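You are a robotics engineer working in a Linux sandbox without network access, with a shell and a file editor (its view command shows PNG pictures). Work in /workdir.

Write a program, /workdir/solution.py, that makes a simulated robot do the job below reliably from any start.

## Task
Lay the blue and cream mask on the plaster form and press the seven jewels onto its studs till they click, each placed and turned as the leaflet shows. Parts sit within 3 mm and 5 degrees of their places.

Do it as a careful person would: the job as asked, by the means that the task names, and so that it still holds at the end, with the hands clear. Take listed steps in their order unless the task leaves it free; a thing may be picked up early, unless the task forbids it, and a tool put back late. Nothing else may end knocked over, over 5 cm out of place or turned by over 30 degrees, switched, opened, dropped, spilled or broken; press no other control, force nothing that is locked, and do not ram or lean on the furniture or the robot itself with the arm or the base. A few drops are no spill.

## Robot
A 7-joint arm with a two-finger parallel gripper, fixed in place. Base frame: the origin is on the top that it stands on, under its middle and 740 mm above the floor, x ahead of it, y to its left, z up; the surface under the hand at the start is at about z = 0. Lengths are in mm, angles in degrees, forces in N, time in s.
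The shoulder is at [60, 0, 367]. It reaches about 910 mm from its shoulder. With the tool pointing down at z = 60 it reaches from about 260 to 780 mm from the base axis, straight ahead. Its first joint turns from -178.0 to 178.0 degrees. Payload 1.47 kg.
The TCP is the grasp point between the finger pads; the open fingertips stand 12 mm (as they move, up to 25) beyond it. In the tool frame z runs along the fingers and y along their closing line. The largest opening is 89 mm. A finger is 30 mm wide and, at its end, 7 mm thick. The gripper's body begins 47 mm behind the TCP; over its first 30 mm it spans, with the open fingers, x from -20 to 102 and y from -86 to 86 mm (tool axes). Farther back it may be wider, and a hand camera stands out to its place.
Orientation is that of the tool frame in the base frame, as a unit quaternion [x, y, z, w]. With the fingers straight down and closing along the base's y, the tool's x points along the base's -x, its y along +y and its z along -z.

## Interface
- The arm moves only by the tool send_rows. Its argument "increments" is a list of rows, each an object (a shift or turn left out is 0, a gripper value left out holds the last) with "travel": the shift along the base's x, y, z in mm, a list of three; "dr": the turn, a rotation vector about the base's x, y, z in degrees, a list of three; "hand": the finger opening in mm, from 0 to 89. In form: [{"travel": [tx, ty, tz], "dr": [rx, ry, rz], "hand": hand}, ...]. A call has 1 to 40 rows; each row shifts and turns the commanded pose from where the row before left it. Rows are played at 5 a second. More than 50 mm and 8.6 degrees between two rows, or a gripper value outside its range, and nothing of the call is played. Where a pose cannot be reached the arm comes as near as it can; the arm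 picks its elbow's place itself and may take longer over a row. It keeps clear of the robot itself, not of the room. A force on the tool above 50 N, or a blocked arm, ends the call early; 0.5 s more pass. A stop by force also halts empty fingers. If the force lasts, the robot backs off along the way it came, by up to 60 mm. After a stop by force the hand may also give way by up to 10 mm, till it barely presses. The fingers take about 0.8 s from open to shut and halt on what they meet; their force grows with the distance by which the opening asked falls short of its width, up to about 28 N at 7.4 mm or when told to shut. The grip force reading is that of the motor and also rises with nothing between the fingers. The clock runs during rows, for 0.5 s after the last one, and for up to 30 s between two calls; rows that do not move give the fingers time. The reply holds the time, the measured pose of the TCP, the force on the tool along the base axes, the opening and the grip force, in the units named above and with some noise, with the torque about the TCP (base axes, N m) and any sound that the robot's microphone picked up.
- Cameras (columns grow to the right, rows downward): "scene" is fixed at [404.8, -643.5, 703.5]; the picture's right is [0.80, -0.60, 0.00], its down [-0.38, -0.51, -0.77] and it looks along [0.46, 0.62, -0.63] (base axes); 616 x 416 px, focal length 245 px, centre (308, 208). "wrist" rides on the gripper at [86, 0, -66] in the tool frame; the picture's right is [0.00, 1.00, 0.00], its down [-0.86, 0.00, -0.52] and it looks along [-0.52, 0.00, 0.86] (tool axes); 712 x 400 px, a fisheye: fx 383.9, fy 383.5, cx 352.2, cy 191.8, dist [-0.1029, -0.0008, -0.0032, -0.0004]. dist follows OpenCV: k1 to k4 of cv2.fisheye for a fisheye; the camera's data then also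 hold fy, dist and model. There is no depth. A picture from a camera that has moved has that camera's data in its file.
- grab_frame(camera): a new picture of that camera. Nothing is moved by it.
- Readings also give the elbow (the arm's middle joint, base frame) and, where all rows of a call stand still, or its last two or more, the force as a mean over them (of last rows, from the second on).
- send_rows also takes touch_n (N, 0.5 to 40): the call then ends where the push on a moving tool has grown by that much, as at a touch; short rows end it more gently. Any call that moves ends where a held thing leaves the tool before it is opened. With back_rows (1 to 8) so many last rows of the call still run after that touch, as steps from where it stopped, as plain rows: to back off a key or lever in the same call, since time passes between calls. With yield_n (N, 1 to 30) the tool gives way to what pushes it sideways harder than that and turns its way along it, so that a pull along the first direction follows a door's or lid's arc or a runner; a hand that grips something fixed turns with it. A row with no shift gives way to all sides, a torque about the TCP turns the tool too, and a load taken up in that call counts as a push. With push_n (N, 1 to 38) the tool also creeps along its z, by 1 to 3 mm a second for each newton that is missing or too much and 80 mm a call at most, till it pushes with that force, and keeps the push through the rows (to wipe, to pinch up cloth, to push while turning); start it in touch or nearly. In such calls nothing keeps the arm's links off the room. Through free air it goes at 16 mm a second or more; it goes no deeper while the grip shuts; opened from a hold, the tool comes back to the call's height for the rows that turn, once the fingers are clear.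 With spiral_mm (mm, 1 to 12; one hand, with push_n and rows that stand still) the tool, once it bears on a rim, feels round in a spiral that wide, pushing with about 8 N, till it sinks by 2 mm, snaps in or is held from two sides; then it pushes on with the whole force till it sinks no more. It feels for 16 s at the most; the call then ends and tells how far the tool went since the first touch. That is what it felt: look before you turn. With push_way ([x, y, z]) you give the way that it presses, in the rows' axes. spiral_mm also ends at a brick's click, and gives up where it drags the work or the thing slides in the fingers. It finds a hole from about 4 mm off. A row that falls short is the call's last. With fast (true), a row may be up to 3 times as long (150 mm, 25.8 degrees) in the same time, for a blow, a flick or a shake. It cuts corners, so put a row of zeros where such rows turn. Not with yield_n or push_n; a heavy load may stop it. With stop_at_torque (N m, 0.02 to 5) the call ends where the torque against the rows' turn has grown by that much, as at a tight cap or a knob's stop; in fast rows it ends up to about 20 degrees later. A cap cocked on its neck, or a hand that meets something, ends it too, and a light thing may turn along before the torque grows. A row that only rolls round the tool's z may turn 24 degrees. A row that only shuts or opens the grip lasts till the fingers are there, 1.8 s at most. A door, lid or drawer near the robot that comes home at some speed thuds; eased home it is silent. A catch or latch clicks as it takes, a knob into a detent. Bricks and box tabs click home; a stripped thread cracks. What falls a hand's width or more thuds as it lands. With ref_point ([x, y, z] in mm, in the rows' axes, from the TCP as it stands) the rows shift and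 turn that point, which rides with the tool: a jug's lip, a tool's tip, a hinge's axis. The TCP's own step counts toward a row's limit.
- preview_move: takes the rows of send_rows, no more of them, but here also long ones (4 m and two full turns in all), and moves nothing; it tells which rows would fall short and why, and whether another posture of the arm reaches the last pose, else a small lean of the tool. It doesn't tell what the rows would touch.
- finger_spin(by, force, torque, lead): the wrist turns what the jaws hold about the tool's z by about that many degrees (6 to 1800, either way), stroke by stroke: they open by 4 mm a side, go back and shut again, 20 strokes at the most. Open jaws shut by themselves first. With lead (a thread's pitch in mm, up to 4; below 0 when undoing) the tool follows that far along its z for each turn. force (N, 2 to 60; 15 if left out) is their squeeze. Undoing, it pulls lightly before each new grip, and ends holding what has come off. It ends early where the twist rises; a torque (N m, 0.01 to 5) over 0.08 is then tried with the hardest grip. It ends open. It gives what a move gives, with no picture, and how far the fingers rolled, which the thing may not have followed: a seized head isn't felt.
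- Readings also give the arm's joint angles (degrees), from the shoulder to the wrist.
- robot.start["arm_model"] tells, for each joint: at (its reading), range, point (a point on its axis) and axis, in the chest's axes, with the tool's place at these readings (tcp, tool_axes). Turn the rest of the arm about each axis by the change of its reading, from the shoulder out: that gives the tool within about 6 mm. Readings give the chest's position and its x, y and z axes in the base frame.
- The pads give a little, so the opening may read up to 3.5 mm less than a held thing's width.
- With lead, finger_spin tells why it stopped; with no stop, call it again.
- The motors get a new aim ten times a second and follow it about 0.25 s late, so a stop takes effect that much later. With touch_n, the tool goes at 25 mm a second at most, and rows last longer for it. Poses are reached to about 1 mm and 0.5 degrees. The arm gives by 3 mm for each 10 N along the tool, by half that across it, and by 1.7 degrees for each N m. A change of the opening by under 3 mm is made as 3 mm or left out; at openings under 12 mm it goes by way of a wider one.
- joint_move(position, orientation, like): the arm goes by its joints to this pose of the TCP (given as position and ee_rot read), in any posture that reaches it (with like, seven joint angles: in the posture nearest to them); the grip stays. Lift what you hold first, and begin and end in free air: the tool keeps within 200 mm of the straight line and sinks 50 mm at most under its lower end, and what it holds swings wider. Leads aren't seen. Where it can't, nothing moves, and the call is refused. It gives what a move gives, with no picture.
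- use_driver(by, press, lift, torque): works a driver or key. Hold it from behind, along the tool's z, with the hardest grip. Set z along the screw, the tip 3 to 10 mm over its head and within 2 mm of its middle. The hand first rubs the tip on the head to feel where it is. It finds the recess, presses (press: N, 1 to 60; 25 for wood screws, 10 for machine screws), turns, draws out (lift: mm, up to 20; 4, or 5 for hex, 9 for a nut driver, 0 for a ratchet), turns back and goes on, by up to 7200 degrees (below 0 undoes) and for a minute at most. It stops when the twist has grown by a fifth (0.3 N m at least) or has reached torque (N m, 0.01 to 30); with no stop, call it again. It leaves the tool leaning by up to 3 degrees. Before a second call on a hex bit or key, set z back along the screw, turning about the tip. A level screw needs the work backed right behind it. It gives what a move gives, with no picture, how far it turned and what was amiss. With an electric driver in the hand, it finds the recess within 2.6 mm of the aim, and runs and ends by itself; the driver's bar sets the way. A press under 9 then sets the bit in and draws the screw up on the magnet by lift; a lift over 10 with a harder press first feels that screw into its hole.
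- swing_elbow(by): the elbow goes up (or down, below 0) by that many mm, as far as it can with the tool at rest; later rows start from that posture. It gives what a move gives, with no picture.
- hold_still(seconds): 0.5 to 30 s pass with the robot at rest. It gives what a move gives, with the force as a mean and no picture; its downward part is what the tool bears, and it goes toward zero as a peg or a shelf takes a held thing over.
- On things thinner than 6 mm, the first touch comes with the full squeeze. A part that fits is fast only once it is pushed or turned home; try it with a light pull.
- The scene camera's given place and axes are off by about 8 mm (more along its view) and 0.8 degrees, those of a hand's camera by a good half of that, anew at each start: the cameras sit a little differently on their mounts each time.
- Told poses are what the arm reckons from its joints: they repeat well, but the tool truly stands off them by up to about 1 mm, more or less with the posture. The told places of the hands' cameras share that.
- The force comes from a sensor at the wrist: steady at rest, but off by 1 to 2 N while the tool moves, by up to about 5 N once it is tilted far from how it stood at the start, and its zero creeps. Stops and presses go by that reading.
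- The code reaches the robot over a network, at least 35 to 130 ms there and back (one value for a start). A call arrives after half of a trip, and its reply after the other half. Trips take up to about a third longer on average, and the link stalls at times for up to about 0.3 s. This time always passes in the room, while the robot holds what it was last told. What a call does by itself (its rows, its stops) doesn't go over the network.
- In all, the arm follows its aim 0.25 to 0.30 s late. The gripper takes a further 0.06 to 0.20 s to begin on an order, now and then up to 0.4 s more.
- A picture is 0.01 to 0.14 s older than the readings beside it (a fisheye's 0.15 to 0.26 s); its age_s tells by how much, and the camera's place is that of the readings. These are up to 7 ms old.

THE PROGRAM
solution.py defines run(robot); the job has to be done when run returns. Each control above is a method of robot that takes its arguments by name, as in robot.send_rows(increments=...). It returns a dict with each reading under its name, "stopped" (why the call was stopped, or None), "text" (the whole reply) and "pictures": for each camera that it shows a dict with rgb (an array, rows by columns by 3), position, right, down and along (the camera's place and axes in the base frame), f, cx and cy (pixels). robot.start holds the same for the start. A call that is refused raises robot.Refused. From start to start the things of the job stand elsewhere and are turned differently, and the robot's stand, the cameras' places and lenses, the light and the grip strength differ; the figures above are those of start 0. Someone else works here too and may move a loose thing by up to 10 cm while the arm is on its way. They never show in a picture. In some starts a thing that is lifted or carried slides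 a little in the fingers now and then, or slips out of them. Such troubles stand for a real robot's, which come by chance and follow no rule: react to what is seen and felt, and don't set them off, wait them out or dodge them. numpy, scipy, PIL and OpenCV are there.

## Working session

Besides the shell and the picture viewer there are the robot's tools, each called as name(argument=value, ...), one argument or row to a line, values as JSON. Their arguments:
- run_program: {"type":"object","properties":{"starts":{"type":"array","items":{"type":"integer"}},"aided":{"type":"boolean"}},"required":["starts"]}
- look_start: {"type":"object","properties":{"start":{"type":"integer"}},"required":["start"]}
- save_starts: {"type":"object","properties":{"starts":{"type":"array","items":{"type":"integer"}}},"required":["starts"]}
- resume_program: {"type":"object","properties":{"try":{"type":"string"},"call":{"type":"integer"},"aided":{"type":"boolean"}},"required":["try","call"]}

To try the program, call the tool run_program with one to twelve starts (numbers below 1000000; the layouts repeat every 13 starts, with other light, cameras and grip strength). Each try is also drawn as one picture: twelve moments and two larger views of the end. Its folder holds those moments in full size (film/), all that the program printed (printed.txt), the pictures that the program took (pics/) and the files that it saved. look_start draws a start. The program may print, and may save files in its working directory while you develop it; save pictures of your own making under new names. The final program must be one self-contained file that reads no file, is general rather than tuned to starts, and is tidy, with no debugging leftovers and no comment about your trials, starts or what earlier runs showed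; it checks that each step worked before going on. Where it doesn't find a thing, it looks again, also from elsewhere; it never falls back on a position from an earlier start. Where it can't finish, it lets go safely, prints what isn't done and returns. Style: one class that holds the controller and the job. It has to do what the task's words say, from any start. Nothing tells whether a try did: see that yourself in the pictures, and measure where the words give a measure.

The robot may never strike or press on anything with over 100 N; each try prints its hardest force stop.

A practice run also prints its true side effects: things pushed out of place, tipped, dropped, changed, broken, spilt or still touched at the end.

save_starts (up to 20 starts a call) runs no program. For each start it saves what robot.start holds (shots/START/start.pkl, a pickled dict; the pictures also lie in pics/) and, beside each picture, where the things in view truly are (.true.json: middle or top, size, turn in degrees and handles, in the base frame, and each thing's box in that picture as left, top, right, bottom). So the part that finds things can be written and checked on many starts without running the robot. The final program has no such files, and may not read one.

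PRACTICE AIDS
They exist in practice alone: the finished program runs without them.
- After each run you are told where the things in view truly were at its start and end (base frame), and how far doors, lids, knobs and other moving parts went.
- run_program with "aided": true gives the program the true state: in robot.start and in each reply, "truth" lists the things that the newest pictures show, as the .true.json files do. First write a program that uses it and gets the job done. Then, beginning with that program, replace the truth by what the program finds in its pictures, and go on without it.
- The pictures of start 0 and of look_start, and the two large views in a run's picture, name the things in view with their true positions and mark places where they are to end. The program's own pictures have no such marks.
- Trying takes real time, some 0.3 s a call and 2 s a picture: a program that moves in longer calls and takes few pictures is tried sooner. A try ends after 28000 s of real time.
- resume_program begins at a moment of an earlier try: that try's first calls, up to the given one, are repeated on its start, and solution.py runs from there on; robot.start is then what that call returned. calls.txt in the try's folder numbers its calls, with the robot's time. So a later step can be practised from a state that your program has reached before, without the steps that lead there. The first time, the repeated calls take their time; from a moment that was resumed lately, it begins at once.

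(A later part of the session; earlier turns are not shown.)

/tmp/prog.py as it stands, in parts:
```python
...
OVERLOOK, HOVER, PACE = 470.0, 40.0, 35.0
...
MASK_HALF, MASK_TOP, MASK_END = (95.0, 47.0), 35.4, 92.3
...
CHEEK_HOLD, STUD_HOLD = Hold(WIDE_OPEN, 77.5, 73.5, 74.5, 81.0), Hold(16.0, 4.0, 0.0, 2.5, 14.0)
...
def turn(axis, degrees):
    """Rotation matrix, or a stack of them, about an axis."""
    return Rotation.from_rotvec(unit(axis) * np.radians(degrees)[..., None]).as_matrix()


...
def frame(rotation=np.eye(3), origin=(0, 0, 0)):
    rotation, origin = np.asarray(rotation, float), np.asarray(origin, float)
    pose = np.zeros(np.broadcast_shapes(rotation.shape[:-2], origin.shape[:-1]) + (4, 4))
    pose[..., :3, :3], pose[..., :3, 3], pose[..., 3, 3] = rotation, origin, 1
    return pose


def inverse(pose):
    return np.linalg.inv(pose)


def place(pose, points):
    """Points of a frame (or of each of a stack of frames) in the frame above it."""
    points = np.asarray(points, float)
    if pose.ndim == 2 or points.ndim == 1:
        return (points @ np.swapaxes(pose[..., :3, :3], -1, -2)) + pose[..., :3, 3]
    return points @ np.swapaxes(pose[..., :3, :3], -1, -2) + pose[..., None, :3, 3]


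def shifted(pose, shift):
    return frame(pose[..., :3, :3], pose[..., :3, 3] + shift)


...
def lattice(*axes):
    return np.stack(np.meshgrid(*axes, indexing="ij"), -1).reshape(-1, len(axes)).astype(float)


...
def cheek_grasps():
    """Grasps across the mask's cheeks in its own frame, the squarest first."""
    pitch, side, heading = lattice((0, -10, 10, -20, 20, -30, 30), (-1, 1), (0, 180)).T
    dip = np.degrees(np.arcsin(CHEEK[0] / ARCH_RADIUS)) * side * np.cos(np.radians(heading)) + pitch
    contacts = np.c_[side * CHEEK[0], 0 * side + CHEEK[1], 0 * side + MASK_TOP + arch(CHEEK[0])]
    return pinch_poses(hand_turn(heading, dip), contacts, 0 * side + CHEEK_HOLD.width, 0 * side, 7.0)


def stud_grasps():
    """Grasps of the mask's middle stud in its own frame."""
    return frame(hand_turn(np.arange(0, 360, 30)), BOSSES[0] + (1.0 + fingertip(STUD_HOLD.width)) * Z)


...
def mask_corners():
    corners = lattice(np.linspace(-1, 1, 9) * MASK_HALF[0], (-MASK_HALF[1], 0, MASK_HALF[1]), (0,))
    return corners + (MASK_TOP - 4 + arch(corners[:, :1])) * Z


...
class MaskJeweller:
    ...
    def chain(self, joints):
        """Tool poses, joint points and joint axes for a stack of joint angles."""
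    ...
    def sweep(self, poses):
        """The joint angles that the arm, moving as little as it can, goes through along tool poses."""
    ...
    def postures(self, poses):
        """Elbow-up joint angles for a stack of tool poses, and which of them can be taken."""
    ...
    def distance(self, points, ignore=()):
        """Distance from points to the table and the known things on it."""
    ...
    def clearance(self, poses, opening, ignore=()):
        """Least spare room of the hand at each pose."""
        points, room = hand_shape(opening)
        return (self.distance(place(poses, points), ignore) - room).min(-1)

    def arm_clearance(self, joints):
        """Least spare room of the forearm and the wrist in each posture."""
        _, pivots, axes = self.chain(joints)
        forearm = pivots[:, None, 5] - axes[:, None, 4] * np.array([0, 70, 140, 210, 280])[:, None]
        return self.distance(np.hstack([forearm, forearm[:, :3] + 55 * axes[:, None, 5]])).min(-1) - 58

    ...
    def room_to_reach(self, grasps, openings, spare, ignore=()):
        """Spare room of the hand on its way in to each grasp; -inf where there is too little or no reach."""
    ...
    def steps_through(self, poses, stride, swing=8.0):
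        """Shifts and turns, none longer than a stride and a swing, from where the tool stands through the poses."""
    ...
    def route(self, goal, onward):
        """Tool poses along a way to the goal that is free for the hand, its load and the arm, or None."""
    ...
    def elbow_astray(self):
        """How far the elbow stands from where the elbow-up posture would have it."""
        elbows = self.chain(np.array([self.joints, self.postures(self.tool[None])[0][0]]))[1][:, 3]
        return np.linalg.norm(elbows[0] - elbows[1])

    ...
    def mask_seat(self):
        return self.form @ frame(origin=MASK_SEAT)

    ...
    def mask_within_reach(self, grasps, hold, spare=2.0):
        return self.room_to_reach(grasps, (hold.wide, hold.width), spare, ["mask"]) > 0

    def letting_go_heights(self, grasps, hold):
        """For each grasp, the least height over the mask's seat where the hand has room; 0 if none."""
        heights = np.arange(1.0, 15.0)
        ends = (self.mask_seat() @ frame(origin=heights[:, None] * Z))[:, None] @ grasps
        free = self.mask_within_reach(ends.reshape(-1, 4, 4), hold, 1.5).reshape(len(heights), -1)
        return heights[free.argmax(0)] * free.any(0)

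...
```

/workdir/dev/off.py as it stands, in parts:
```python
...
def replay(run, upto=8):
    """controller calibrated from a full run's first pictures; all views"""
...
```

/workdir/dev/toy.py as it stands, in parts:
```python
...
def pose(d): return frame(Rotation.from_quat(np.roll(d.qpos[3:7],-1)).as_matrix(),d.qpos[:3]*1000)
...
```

run_program(
  starts=[0,1,5,2],
  aided=true,
)

```text
start 0: the program ran to its end; ended at 1033 s after 620 calls; force stops 0; side effects: none; picture: runs/030_start0/film.png
truly, at the start (base frame, mm): plaster face form middle [249.0, 519.0, 37.0], turned -42.0 degrees; blue and cream mask middle [334.0, 765.0, 32.0], turned 98.0 degrees; red teardrop jewel middle [449.0, 264.0, 7.0], turned -135.0 degrees; green pointed jewel middle [267.0, 299.0, 16.0], turned -166.0 degrees; green pointed jewel middle [231.0, 206.0, 16.0], turned -24.0 degrees; purple round jewel middle [307.0, 315.0, 16.0], turned 1.0 degrees; purple round jewel middle [405.0, 496.0, 16.0], turned -14.0 degrees; orange square jewel middle [167.0, 315.0, 16.0], turned -175.0 degrees; orange square jewel middle [322.0, 149.0, 16.0], turned 106.0 degrees; jewel project board middle [295.0, 540.0, 5.0], turned -90.0 degrees
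truly, at the end (base frame, mm): plaster face form middle [248.0, 520.0, 37.0], turned -42.0 degrees; blue and cream mask middle [249.0, 521.0, 46.0], turned -42.0 degrees; red teardrop jewel middle [266.0, 541.0, 68.0], turned -40.0 degrees; green pointed jewel middle [290.0, 508.0, 64.0], turned -42.0 degrees; green pointed jewel middle [232.0, 560.0, 64.0], turned 138.0 degrees; purple round jewel middle [202.0, 583.0, 53.0], turned 75.0 degrees; purple round jewel middle [317.0, 481.0, 51.0], turned 60.0 degrees; orange square jewel middle [187.0, 533.0, 61.0], turned 139.0 degrees; orange square jewel middle [268.0, 461.0, 61.0], turned 138.0 degrees; jewel project board middle [295.0, 540.0, 5.0], turned -90.0 degrees; jewel leaflet middle [571.0, 543.0, 133.0], turned -94.0 degrees
Done: the mask is on the form with all seven jewels.

start 1: the program ran to its end; ended at 934 s after 569 calls; force stops 0; side effects: none; picture: runs/030_start1/film.png
truly, at the start (base frame, mm): plaster face form middle [425.0, 155.0, 36.0], turned -79.0 degrees; blue and cream mask middle [145.0, 315.0, 32.0], turned -174.0 degrees; red teardrop jewel middle [710.0, 171.0, 16.0], turned 150.0 degrees; green pointed jewel middle [635.0, 229.0, 16.0], turned -34.0 degrees; green pointed jewel middle [722.0, 403.0, 16.0], turned -168.0 degrees; purple round jewel middle [653.0, 406.0, 16.0], turned 177.0 degrees; purple round jewel middle [426.0, 292.0, 16.0], turned -39.0 degrees; orange square jewel middle [712.0, 251.0, 16.0], turned -78.0 degrees; orange square jewel middle [517.0, 268.0, 16.0], turned 127.0 degrees; jewel leaflet middle [333.0, 569.0, 133.0], turned -1.0 degrees; jewel project board middle [380.0, 289.0, 5.0], turned 2.0 degrees
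truly, at the end (base frame, mm): plaster face form middle [425.0, 154.0, 36.0], turned -79.0 degrees; blue and cream mask middle [427.0, 154.0, 46.0], turned -79.0 degrees; red teardrop jewel middle [453.0, 157.0, 67.0], turned -78.0 degrees; green pointed jewel middle [438.0, 194.0, 68.0], turned 100.0 degrees; green pointed jewel middle [452.0, 117.0, 61.0], turned -79.0 degrees; purple round jewel middle [428.0, 232.0, 58.0], turned 67.0 degrees; purple round jewel middle [456.0, 81.0, 44.0], turned 21.0 degrees; orange square jewel middle [406.0, 94.0, 55.0], turned -80.0 degrees; orange square jewel middle [386.0, 200.0, 65.0], turned 101.0 degrees; jewel project board middle [380.0, 289.0, 5.0], turned 2.0 degrees; jewel leaflet middle [333.0, 569.0, 133.0], turned -1.0 degrees
Done: the mask is on the form with all seven jewels.

start 5: the program ran to its end; ended at 196 s after 101 calls; force stops 0; side effects: none; picture: runs/030_start5/film.png
truly, at the start (base frame, mm): plaster face form middle [302.0, 231.0, 37.0], turned -77.0 degrees; blue and cream mask middle [14.0, 276.0, 32.0], turned 6.0 degrees; red teardrop jewel middle [666.0, 295.0, 13.0], turned 111.0 degrees; green pointed jewel middle [187.0, 185.0, 16.0], turned 144.0 degrees; green pointed jewel middle [435.0, 159.0, 13.0], turned 59.0 degrees; purple round jewel middle [554.0, 258.0, 16.0], turned -50.0 degrees; purple round jewel middle [402.0, 288.0, 16.0], turned 36.0 degrees; orange square jewel middle [506.0, 350.0, 16.0], turned -145.0 degrees; orange square jewel middle [589.0, 361.0, 16.0], turned -106.0 degrees
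truly, at the end (base frame, mm): plaster face form middle [302.0, 231.0, 37.0], turned -77.0 degrees; blue and cream mask middle [14.0, 276.0, 32.0], turned 6.0 degrees; red teardrop jewel middle [666.0, 295.0, 13.0], turned 111.0 degrees; green pointed jewel middle [187.0, 185.0, 16.0], turned 144.0 degrees; green pointed jewel middle [435.0, 159.0, 13.0], turned 59.0 degrees; purple round jewel middle [554.0, 258.0, 16.0], turned -50.0 degrees; purple round jewel middle [402.0, 288.0, 16.0], turned 36.0 degrees; orange square jewel middle [506.0, 350.0, 16.0], turned -145.0 degrees; orange square jewel middle [589.0, 361.0, 16.0], turned -106.0 degrees; jewel project board middle [260.0, 295.0, 5.0], turned 0.0 degrees; jewel leaflet middle [269.0, 581.0, 133.0], turned 0.0 degrees
Stopped: the mask cannot be reached.
Not done: the mask is not on the form; a red jewel is not on its stud; a green jewel is not on its stud; a green jewel is not on its stud; a purple jewel is not on its stud; a purple jewel is not on its stud; a orange jewel is not on its stud; a orange jewel is not on its stud.

start 2: the program ran to its end; ended at 490 s after 272 calls; force stops 0; side effects: none; picture: runs/030_start2/film.png
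truly, at the start (base frame, mm): plaster face form middle [418.0, 174.0, 37.0], turned -147.0 degrees; blue and cream mask middle [120.0, 260.0, 32.0], turned 8.0 degrees; red teardrop jewel middle [653.0, 366.0, 16.0], turned -45.0 degrees; green pointed jewel middle [773.0, 270.0, 13.0], turned 18.0 degrees; green pointed jewel middle [568.0, 217.0, 16.0], turned -37.0 degrees; purple round jewel middle [697.0, 190.0, 16.0], turned -170.0 degrees; purple round jewel middle [582.0, 352.0, 16.0], turned -124.0 degrees; orange square jewel middle [731.0, 326.0, 16.0], turned 174.0 degrees; orange square jewel middle [633.0, 458.0, 8.0], turned 99.0 degrees
truly, at the end (base frame, mm): plaster face form middle [418.0, 174.0, 37.0], turned -147.0 degrees; blue and cream mask middle [387.0, 221.0, 46.0], turned -123.0 degrees; red teardrop jewel middle [653.0, 366.0, 16.0], turned -45.0 degrees; green pointed jewel middle [773.0, 270.0, 13.0], turned 18.0 degrees; green pointed jewel middle [568.0, 217.0, 16.0], turned -37.0 degrees; purple round jewel middle [697.0, 190.0, 16.0], turned -170.0 degrees; purple round jewel middle [582.0, 352.0, 16.0], turned -124.0 degrees; orange square jewel middle [731.0, 326.0, 16.0], turned 174.0 degrees; orange square jewel middle [633.0, 458.0, 8.0], turned 99.0 degrees; jewel leaflet middle [454.0, 575.0, 133.0], turned 2.0 degrees; jewel project board middle [366.0, 288.0, 5.0], turned 2.0 degrees
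Stopped: the mask was not found.
Not done: the mask is not on the form; a red jewel is not on its stud; a green jewel is not on its stud; a green jewel is not on its stud; a purple jewel is not on its stud; a purple jewel is not on its stud; a orange jewel is not on its stud; a orange jewel is not on its stud.
```

```bash
cd /workdir && grep -v identify runs/030_start2/trace.txt | cut -c1-200; echo; grep -v identify runs/030_start5/trace.txt | cut -c1-200
```

```text
[2|1] straighten 
[32|11] find_form [417.6 173.6  10. ] yaw -147.3 tilt 0.3{plaste [418 174  37] y-147 t0}
[37|12] straighten 
[106|34] straighten 
[109|35] find_mask [119.8 259.2   9. ] yaw 7.6 tilt 0.2{blue a [120 260  32] y8 t0} 0.73
[112|36] measure_mask moved [-0.4  1.1  0.1] [-0.  -0.1  0.1] 0.96
[119|36] take True want 77.5 got 77.2
[122|36] straighten 
[123|36] play stopped: stopped in row 21: the held thing left the tool; the commanded pose is now the measured one
[123|36] travel FAILED [368.1 147.6  85.5] yaw 32.7 tilt 159.7 stopped in row 21: the held thing left the tool; the commanded pose is now the measured one
[126|36] carry_mask width 78 height 6 form agreement -1.00
[131|37] straighten 
[137|39] measure_mask NONE 0.06
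[137|39] measure_mask NONE 0.17
[137|39] measure_mask NONE 0.21
[145|41] straighten 
[148|42] look_round (0, 3)
[156|44] straighten 
[159|45] measure_mask NONE 0.14
[159|45] measure_mask NONE 0.14
[159|45] measure_mask NONE 0.16
[182|52] straighten 
[185|53] look_round (1, 8)
[194|56] measure_mask NONE 0.13
[194|56] measure_mask NONE 0.14
[194|56] measure_mask NONE 0.16
[212|61] straighten 
[227|66] look_round (2, 10)
[236|69] measure_mask NONE 0.07
[236|69] measure_mask NONE 0.13
[236|69] measure_mask NONE 0.14
[238|69] straighten 
[271|80] look_round (3, 11)

[2|1] straighten 
[16|5] straighten 
[26|8] find_form [302.8 231.1  10.4] yaw -76.8 tilt 0.2{plaste [302 231  37] y-77 t0}
[97|31] straighten 
[100|32] find_mask [ 15.1 276.1  10. ] yaw 5.7 tilt 0.1{blue a [ 14 276  32] y6 t0} 1.00
[100|32] tow_mask False [ 15.1 276.1  10. ] yaw 5.7 tilt 0.1
```

View /workdir/runs/030_start2/film.png

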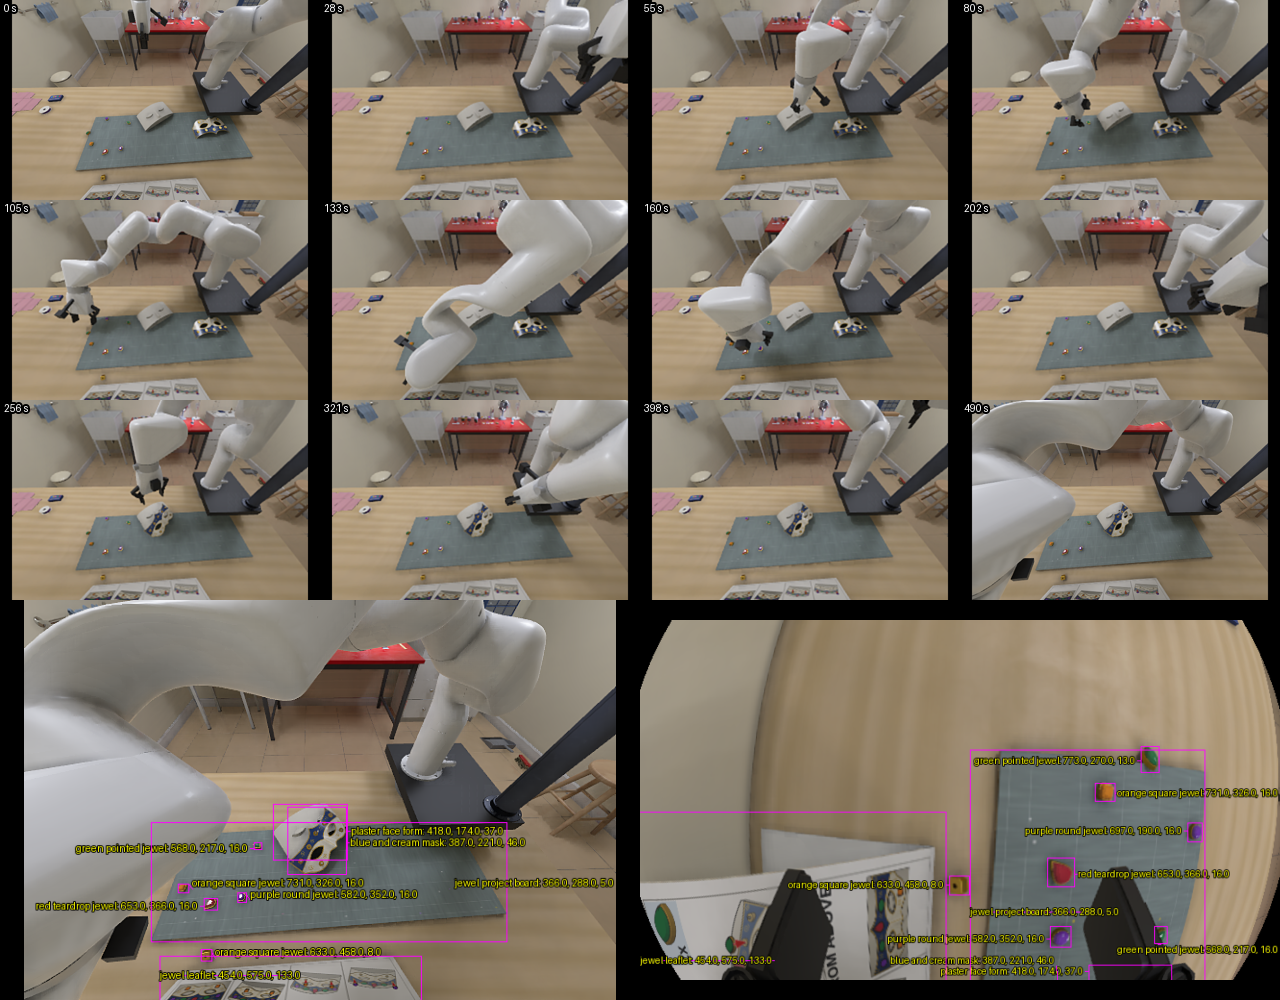

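```bash
cd /workdir && grep -c "left the tool" runs/030_start0/trace.txt runs/030_start1/trace.txt runs/023_start8/trace.txt; cat > dev/z2.py <<'E'
from dev.off import *
s,get,L=replay('030_start5'); v=get(len(L)-1); s.joints=L[-1]['joints']
print(s.mask[:3,3], [ (j.kind,j.pose[:3,3].round()) for j in s.loose])
G=stud_grasps(); P=s.mask@G
print('stud', s.room_to_reach(P,(16,4),-50,['mask']), s.clearance(P,16,['mask']), s.postures(P)[1], s.arm_clearance(s.postures(P)[0]))
C=cheek_grasps(); h=s.letting_go_heights(C,CHEEK_HOLD); print(h)
P=s.mask@C
print('cheek', s.clearance(P,89,['mask']), s.postures(P)[1])
body = place(s.mask, lattice(np.linspace(-1, 1, 13) * MASK_HALF[0], np.linspace(-1, 1, 7) * MASK_HALF[1], (4, 14)))
print(s.distance(body,['mask']).min())
for span in (30,60,90,120):
  print(span,[(int(b),round(s.distance(body+np.linspace(0,span,7)[:,None,None]*(turn(Z,b)@X),['mask']).min()),int(s.mask_within_reach(shifted(s.mask@C[h>0],span*(turn(Z,b)@X)),CHEEK_HOLD,5.0).sum())) for b in np.arange(0,181,20.)])
E
dev/py dev/z2.py
```

```text
runs/030_start0/trace.txt:0
runs/030_start1/trace.txt:6
runs/023_start8/trace.txt:0
[  7.3  269.32   9.  ] [('green', array([188., 185.,   9.])), ('purple', array([403., 288.,   9.])), ('orange', array([507., 350.,   9.])), ('orange', array([590., 361.,   9.])), ('red', array([665., 296.,   6.])), ('purple', array([555., 258.,   9.])), ('green', array([436., 163.,   7.]))]
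stud [-inf -inf -inf -inf -inf -inf -inf -inf -inf -inf -inf -inf] [23.14 24.98 36.34 36.86 31.14 23.2  23.14 18.84 17.85 17.85 17.85 21.19] [ True  True  True  True  True  True  True  True  True False  True  True] [-16.74 -16.75 -16.74 -16.73 -16.72 -16.7  -16.68 -16.68 -16.68 -16.69 -16.71 -16.72]
[ 6.  6.  6.  6.  9.  8.  8.  9.  8.  9.  9.  8. 11. 11. 11.  0. 11. 11. 11. 11. 13. 13. 13.  0. 13. 13. 13. 13.]
cheek [-22.29 -22.29 -17.16 -17.16 -23.64 -25.86 -17.97 -20.53 -25.86 -23.64 -20.53 -17.97 -33.2  -22.45 -18.75 -19.84 -22.45 -33.2  -19.84 -18.75 -41.28 -24.5  -19.5  -19.31
 -24.5  -41.28 -19.31 -19.5 ] [ True  True  True  True False  True  True False  True  True  True  True False  True  True False  True  True  True  True False  True  True False  True  True  True  True]
4.0000000000000036
30 [(0, 4, 0), (20, 4, 0), (40, 4, 0), (60, 4, 0), (80, 4, 0), (100, 4, 0), (120, 4, 0), (140, 4, 0), (160, 4, 0), (180, 1, 0)]
60 [(0, 4, 0), (20, 4, 0), (40, 4, 10), (60, 4, 11), (80, 4, 9), (100, 4, 9), (120, 4, 7), (140, 4, 7), (160, 4, 0), (180, 1, 0)]
90 [(0, 4, 0), (20, 4, 5), (40, 4, 12), (60, 4, 13), (80, 4, 11), (100, 4, 9), (120, 4, 7), (140, 4, 7), (160, 4, 0), (180, 1, 0)]
120 [(0, 4, 6), (20, 4, 13), (40, 4, 15), (60, 4, 13), (80, 4, 13), (100, 4, 11), (120, 4, 7), (140, 4, 5), (160, 4, 5), (180, 2, 0)]
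```

```bash
cd /workdir && cat > dev/z2.py <<'E'
from dev.off import *
s,get,L=replay('030_start5'); v=get(len(L)-1); s.joints=L[-1]['joints']
s.mask=frame(turn(Z,5.7),[15.1,276.1,10])
G=stud_grasps(); P=s.mask@G
J=s.postures(P)[0]; print(J[0])
_, pivots, axes = s.chain(J[:1]); print(pivots[0])
forearm = pivots[:, None, 5] - axes[:, None, 4] * np.array([0, 70, 140, 210, 280])[:, None]
pts=np.hstack([forearm, forearm[:, :3] + 55 * axes[:, None, 5]]); print(np.c_[pts[0], s.distance(pts)[0]])
print(s.leaflet)
E
dev/py dev/z2.py; grep -B1 "left the tool" runs/030_start1/trace.txt | cut -c1-150
```

```text
[ 98.95   9.79   0.01 162.12   0.03   8.08  93.24]
[[ 60.     0.1  367.  ]
 [ 60.     0.1  367.  ]
 [ 52.22  49.43 655.73]
 [ 44.13 100.49 646.76]
 [ 24.63 223.87 318.64]
 [ 24.63 223.87 318.64]
 [ 12.77 299.01 221.65]]
[[ 24.63 223.87 318.64 105.39]
 [ 26.16 214.15 387.95 103.51]
 [ 27.69 204.43 457.25 102.27]
 [ 29.23 194.71 526.56 101.68]
 [ 30.76 184.99 595.86 101.75]
 [-29.71 215.32 318.64  52.54]
 [-28.17 205.6  387.95  49.62]
 [-26.64 195.89 457.25  47.66]]
namespace(pose=array([[  1.  ,  -0.03,   0.  , 266.39],
       [  0.03,   1.  ,   0.  , 482.66],
       [  0.  ,   0.  ,   1.  ,   0.  ],
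       [  0.  ,   0.  ,   0.  ,   1.  ]]), half=215.0)
[103|33] take True want 77.5 got 75.9
[105|33] play stopped: stopped in row 6: the held thing left the tool; the commanded pose is now the measured one
[105|33] travel FAILED [408.9 206.1  90.4] yaw -79.4 tilt 165.0 stopped in row 6: the held thing left the tool; the commanded pose is now the measured
--
[158|42] take True want 20.9 got 20.9
[162|43] play stopped: stopped in row 12: the held thing left the tool; the commanded pose is now the measured one
[162|43] travel FAILED [448.7 155.  100.6] yaw 25.7 tilt 174.9 stopped in row 12: the held thing left the tool; the commanded pose is now the measured
--
[254] HEARD thud
[254|59] play stopped: stopped in row 5: the held thing left the tool; the commanded pose is now the measured one
[254|59] travel FAILED [451.8 116.1  97.1] yaw 101.3 tilt 174.5 stopped in row 5: the held thing left the tool; the commanded pose is now the measured
```

```bash
cd /workdir && sed -n 10,200p runs/030_start1/trace.txt | grep -v -E "straighten|follow_form|take True" | cut -c1-190
```

```text
[78|26] identify green [722.6 401.8   8.9] yaw 11.0 tilt 0.9 share 0.81 views 3{green  [722 403  16] y-168 t0}
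[87|29] identify purple [652.9 405.6   9.3] yaw 0.7 tilt 1.7 share 0.72 views 3{purple [653 406  16] y177 t0}
[96|32] find_mask [144.9 315.    9.5] yaw -173.9 tilt 0.1{blue a [145 315  32] y-174 t0} 0.94
[99|33] measure_mask moved [-0.1 -0.4  0.1] [ 0.   0.1 -0. ] 0.97
[105|33] play stopped: stopped in row 6: the held thing left the tool; the commanded pose is now the measured one
[105|33] travel FAILED [408.9 206.1  90.4] yaw -79.4 tilt 165.0 stopped in row 6: the held thing left the tool; the commanded pose is now the measured one
[108|33] carry_mask width 78 height 6 form agreement -1.00
[117|36] measure_mask NONE 0.06
[117|36] find_mask [173.7 314.9   9.3] yaw 175.2 tilt 0.3{blue a [173 315  32] y175 t0} 0.97
[120|37] measure_mask moved [ 0.4 -0.1  0.1] [ 0.   0.1 -0.1] 0.94
[129|38] measure_mask moved [-0.8  1.2 -0.1] [0.4 0.9 1.6] 0.82
[137|38] carry_mask width 78 height 6 form agreement 0.70
[146|41] find_mask [427.1 156.5  23.3] yaw -79.0 tilt 5.1{blue a [427 155  46] y-79 t5} 0.89
[162|43] play stopped: stopped in row 12: the held thing left the tool; the commanded pose is now the measured one
[162|43] travel FAILED [448.7 155.  100.6] yaw 25.7 tilt 174.9 stopped in row 12: the held thing left the tool; the commanded pose is now the measured one
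[171|46] identify red [591.4 216.7   9. ] yaw -159.8 tilt 2.9 share 0.74 views 3{red te [592 214  16] y-159 t0}
[188|49] measure_mask moved [ 0.5 -0.1  0.1] [-0.   0.1  0.1] 0.82
[188|49] slide 0.3 [ 3.9  0.7 20.5] y-104 t0 > [ 4.2  0.5 21.1] y-104 t5
[197] press True [ 0.3  0.  -1.7] F[0. 1. 0.] -> [ 0.3 -0.4 -0. ] F[ 2. -0.  3.] [-0.  0. -0.] click at 19
[211|52] find_mask [426.8 156.   23.7] yaw -79.0 tilt 5.1{blue a [427 155  46] y-79 t5} 0.95
[211|52] inspect 0:0.5/1.3 least share 0.55
[211|52] plan_righting green tilt 0 hand 24 pitch -24
   let go at tilt, fall, off (0, -0.3, -39.7) [494.3 381.5   8.7] yaw 41.0 tilt 0.1 hand 24
[240|57] identify green [494.2 381.    8.6] yaw 40.5 tilt 2.0 share 0.80 views 3{green  [494 382  16] y-140 t0}
[254] HEARD thud
[254|59] play stopped: stopped in row 5: the held thing left the tool; the commanded pose is now the measured one
[254|59] travel FAILED [451.8 116.1  97.1] yaw 101.3 tilt 174.5 stopped in row 5: the held thing left the tool; the commanded pose is now the measured one
[263|62] identify green [637.6 219.6   8.8] yaw -4.4 tilt 1.7 share 0.79 views 3{green  [638 220  16] y-5 t0}
[281|65] measure_mask moved [-0.4  0.9 -0. ] [-0. -0.  0.] 0.88
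[281|65] slide 0.0 [ 0.7  0.2 22.4] y179 t0 > [ 0.   0.1 22.9] y179 t5
[292] press True [ 0.2 -0.4 -1.4] F[0. 0. 0.] -> [ 0.3 -0.7 -0.1] F[ 1. -0.  3.] [-0.1  0.  -0.2] click at 28
[306|68] find_mask [427. 156.  23.] yaw -79.3 tilt 5.4{blue a [427 155  46] y-79 t5} 0.85
[306|68] inspect 0:0.6/1.0 1:0.4/1.5 least share 0.55
[324|71] measure_mask moved [-0.3  0.2  0. ] [-0.   0.1 -0.1] 0.84
[324|71] slide 1.7 [-0.8 -0.1 22.9] y-1 t0 > [ 1.  -0.6 23. ] y1 t4
   let go at tilt, fall, off (0, 0.6, -79.7) [316.  335.3   9.7] yaw 52.5 tilt 0.3 hand 1
[346|75] find_mask [427.  155.9  23.7] yaw -79.3 tilt 5.2{blue a [427 155  46] y-79 t5} 0.90
[346|75] inspect 0:0.4/1.3 1:0.4/1.3 least share 0.53
[355|78] identify green [315.5 334.4   8.6] yaw 53.7 tilt 1.3 share 0.83 views 3{green  [316 335  16] y55 t0}
[373|81] measure_mask moved [-0.5  0.5  0. ] [-0.   0.1  0. ] 0.86
[373|81] slide 0.0 [-0.6 -0.6 22.3] y-0 t0 > [-0.  -0.2 23. ] y-1 t5
[384] press True [-0.2  0.4 -1.3] F[0. 0. 0.] -> [4.8 0.4 3.8] F[ 0. -0.  6.] [0.2 0.4 0.3] click at 28
[398|84] find_mask [427.2 156.   22.7] yaw -79.1 tilt 5.5{blue a [427 155  46] y-79 t5} 0.81
[398|84] inspect 0:0.5/1.2 1:0.3/1.1 2:0.5/0.4 least share 0.58
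[416|87] measure_mask moved [0.2 0.3 0.1] [-0.1 -0.2  0. ] 0.67
[416|87] slide 0.0 [ 3.8 -0.3 21. ] y-79 t0 > [ 4.1 -0.4 21. ] y-80 t5
[425] press True [-0.2 -0.5 -2.2] F[0. 0. 0.] -> [ 0.4 -0.7 -0.7] F[2. 0. 3.] [-0.9 -0.1 -0. ] click at 19
[439|90] find_mask [427.1 155.8  23.2] yaw -79.1 tilt 5.4{blue a [427 155  46] y-79 t5} 0.92
[439|90] inspect 0:0.5/1.3 1:0.3/1.1 2:0.3/0.8 3:0.4/0.0 least share 0.59
[457|93] measure_mask moved [ 0.3 -0.5  0. ] [ 0. -0. -0.] 0.91
[457|93] slide 0.6 [ 3.2 -0.1 21. ] y147 t0 > [ 3.2  0.2 21. ] y147 t5
[466] press True [-0.9 -1.1 -1.9] F[0. 2. 2.] -> [-5.1 -1.7  7.4] F[ 1. -1.  5.] [0.5 0.1 0.1] click at 19
[480|96] find_mask [427.2 155.7  23.3] yaw -79.3 tilt 5.0{blue a [427 154  46] y-79 t5} 0.91
[480|96] inspect 0:0.5/1.2 1:0.6/1.2 2:0.5/0.8 3:0.7/0.0 4:0.6/0.0 least share 0.51
[498|99] measure_mask moved [0.8 0.  0.1] [-0.   0.1  0.2] 0.85
[498|99] slide 0.6 [ 2.1 -0.1 20.8] y-90 t0 > [ 2.7 -0.4 20.9] y-90 t5
[509] press True [ 0.4 -0.2 -0.5] F[0. 0. 0.] -> [ 0.3 -0.6  2.5] F[0. 1. 4.] [0.1 0.6 0.3] click at 28
[523|102] find_mask [427.  155.3  23.5] yaw -79.2 tilt 5.2{blue a [427 154  46] y-79 t5} 0.93
[523|102] inspect 0:0.4/1.7 1:0.3/1.4 2:0.4/1.1 3:0.2/0.0 4:0.2/0.0 5:1.2/0.4 least share 0.54
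[541|105] measure_mask moved [0.4 0.8 0. ] [0.  0.  0.1] 0.88
[541|105] slide 0.9 [ 3.3 -0.6 20.9] y90 t0 > [ 3.6 -0.4 21.2] y90 t5
[552] press True [ 0.1 -1.7  0.1] F[-1.  1.  3.] -> [ 0.6 -5.3  5.8] F[1. 0. 4.] [-0.1  0.3 -0. ] click at 28
[568|108] find_mask [427.3 155.3  23.3] yaw -79.3 tilt 5.2{blue a [427 154  46] y-79 t5} 0.93
[568|108] inspect 0:0.5/1.3 1:0.4/1.1 2:0.3/0.7 3:0.2/0.0 4:0.1/0.0 5:1.4/0.5 6:1.7/0.2 least share 0.54
```

```bash
cd /workdir && cat > dev/z3.py <<'E'
from dev.off import *
s,get,L=replay('030_start2'); v=get(35); s.joints=L[35]['joints']
print(s.joints, s.elbow_astray(), s.arm.ranges.T)
g=s.tool@frame(origin=40*Z); up_=shifted(g,25*Z)
s.joints=s.sweep([g,up_])[-1]; s.tool=up_; s.opening=77
held=inverse(g)@s.mask; s.mask=None; s.load=place(held,mask_corners())
goal=shifted(s.mask_seat()@inverse(held),26*Z)
print(s.joints, s.postures(np.array([up_,goal])), s.elbow_astray())
af=s.arm_follows
def spy(way):
    joints = s.sweep(list(accumulate(s.steps_through(way, PACE + 2, 8.4), nudged, initial=s.tool)))
    room=s.arm_clearance(joints); print('follow',way[1][2,3].round(),len(joints),room.min().round(),room[0].round(),joints.min(0).round(),joints.max(0).round(), af(way)); return af(way)
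s.arm_follows=spy
print(s.route(goal,-26*Z) is not None)
E
dev/py dev/z3.py
```

```text
[  65.8   11.4   -8.7  152.    31.7   34.5 -159.1] 13.595214785407745 [[-175. -116. -175.   -3. -175.  -95. -175.]
 [ 175.  118.  175.  181.  175.  178.  175.]]
[  67.     13.26   -7.2   153.14   35.84   31.74 -161.02] (array([[  53.81,   13.06,    5.06,  153.62,   30.91,   30.13, -157.45],
       [  18.25,   14.84,    3.14,  167.86,   -7.98,  -22.78,   -3.26]]), array([ True,  True])) 15.906485942666071
False
```

```bash
cd /workdir && cat >> dev/z3.py <<'E'
rw=s.room_with_load
def spy2(p):
    r=rw(p); print(len(p), p[-1,:3,3].round(), r.round()[:: max(1,len(p)//12)]); return r
s.room_with_load=spy2
s.route(goal,-26*Z)
E
dev/py dev/z3.py | tail -24
```

```text
[  65.8   11.4   -8.7  152.    31.7   34.5 -159.1] 13.595214785407745 [[-175. -116. -175.   -3. -175.  -95. -175.]
 [ 175.  118.  175.  181.  175.  178.  175.]]
[  67.     13.26   -7.2   153.14   35.84   31.74 -161.02] (array([[  53.81,   13.06,    5.06,  153.62,   30.91,   30.13, -157.45],
       [  18.25,   14.84,    3.14,  167.86,   -7.98,  -22.78,   -3.26]]), array([ True,  True])) 15.906485942666071
False
2 [368. 149.  86.] [-2. 16.]
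9 [175. 259.  70.] [-2. -2. -2. -2. -2. -2. -2. -2. -2.]
9 [368. 149.  86.] [16. 16. 16. 16. 16. 16. 16. 16. 16.]
23 [368. 149.  86.] [ -2.   1.   2.  -7. -14. -21. -27. -29. -29. -29. -27. -28. -29. -29. -26. -21. -15.  -8.  -2.   0.   3.   7.  16.]
2 [368. 149.  86.] [-2. 16.]
9 [175. 259. 110.] [ -2.  -5.  -6.  -6.  -9.  -9.  -9.  -9. -12.]
2 [368. 149.  86.] [-2. 16.]
9 [175. 259. 160.] [ -2.  -6.  -9.  -9. -12. -12.  -5.   6.  17.]
2 [368. 149.  86.] [-2. 16.]
9 [182. 274. 220.] [-2. -7. -8. -6.  2. 21. 40. 59. 78.]
2 [368. 149.  86.] [-2. 16.]
9 [182. 274. 290.] [ -2.  -7.  -8.   9.  37.  65.  92. 114. 116.]
2 [368. 149.  86.] [-2. 16.]
9 [182. 274. 350.] [ -2.  -9.  -3.  32.  67. 102. 113. 114. 116.]
```

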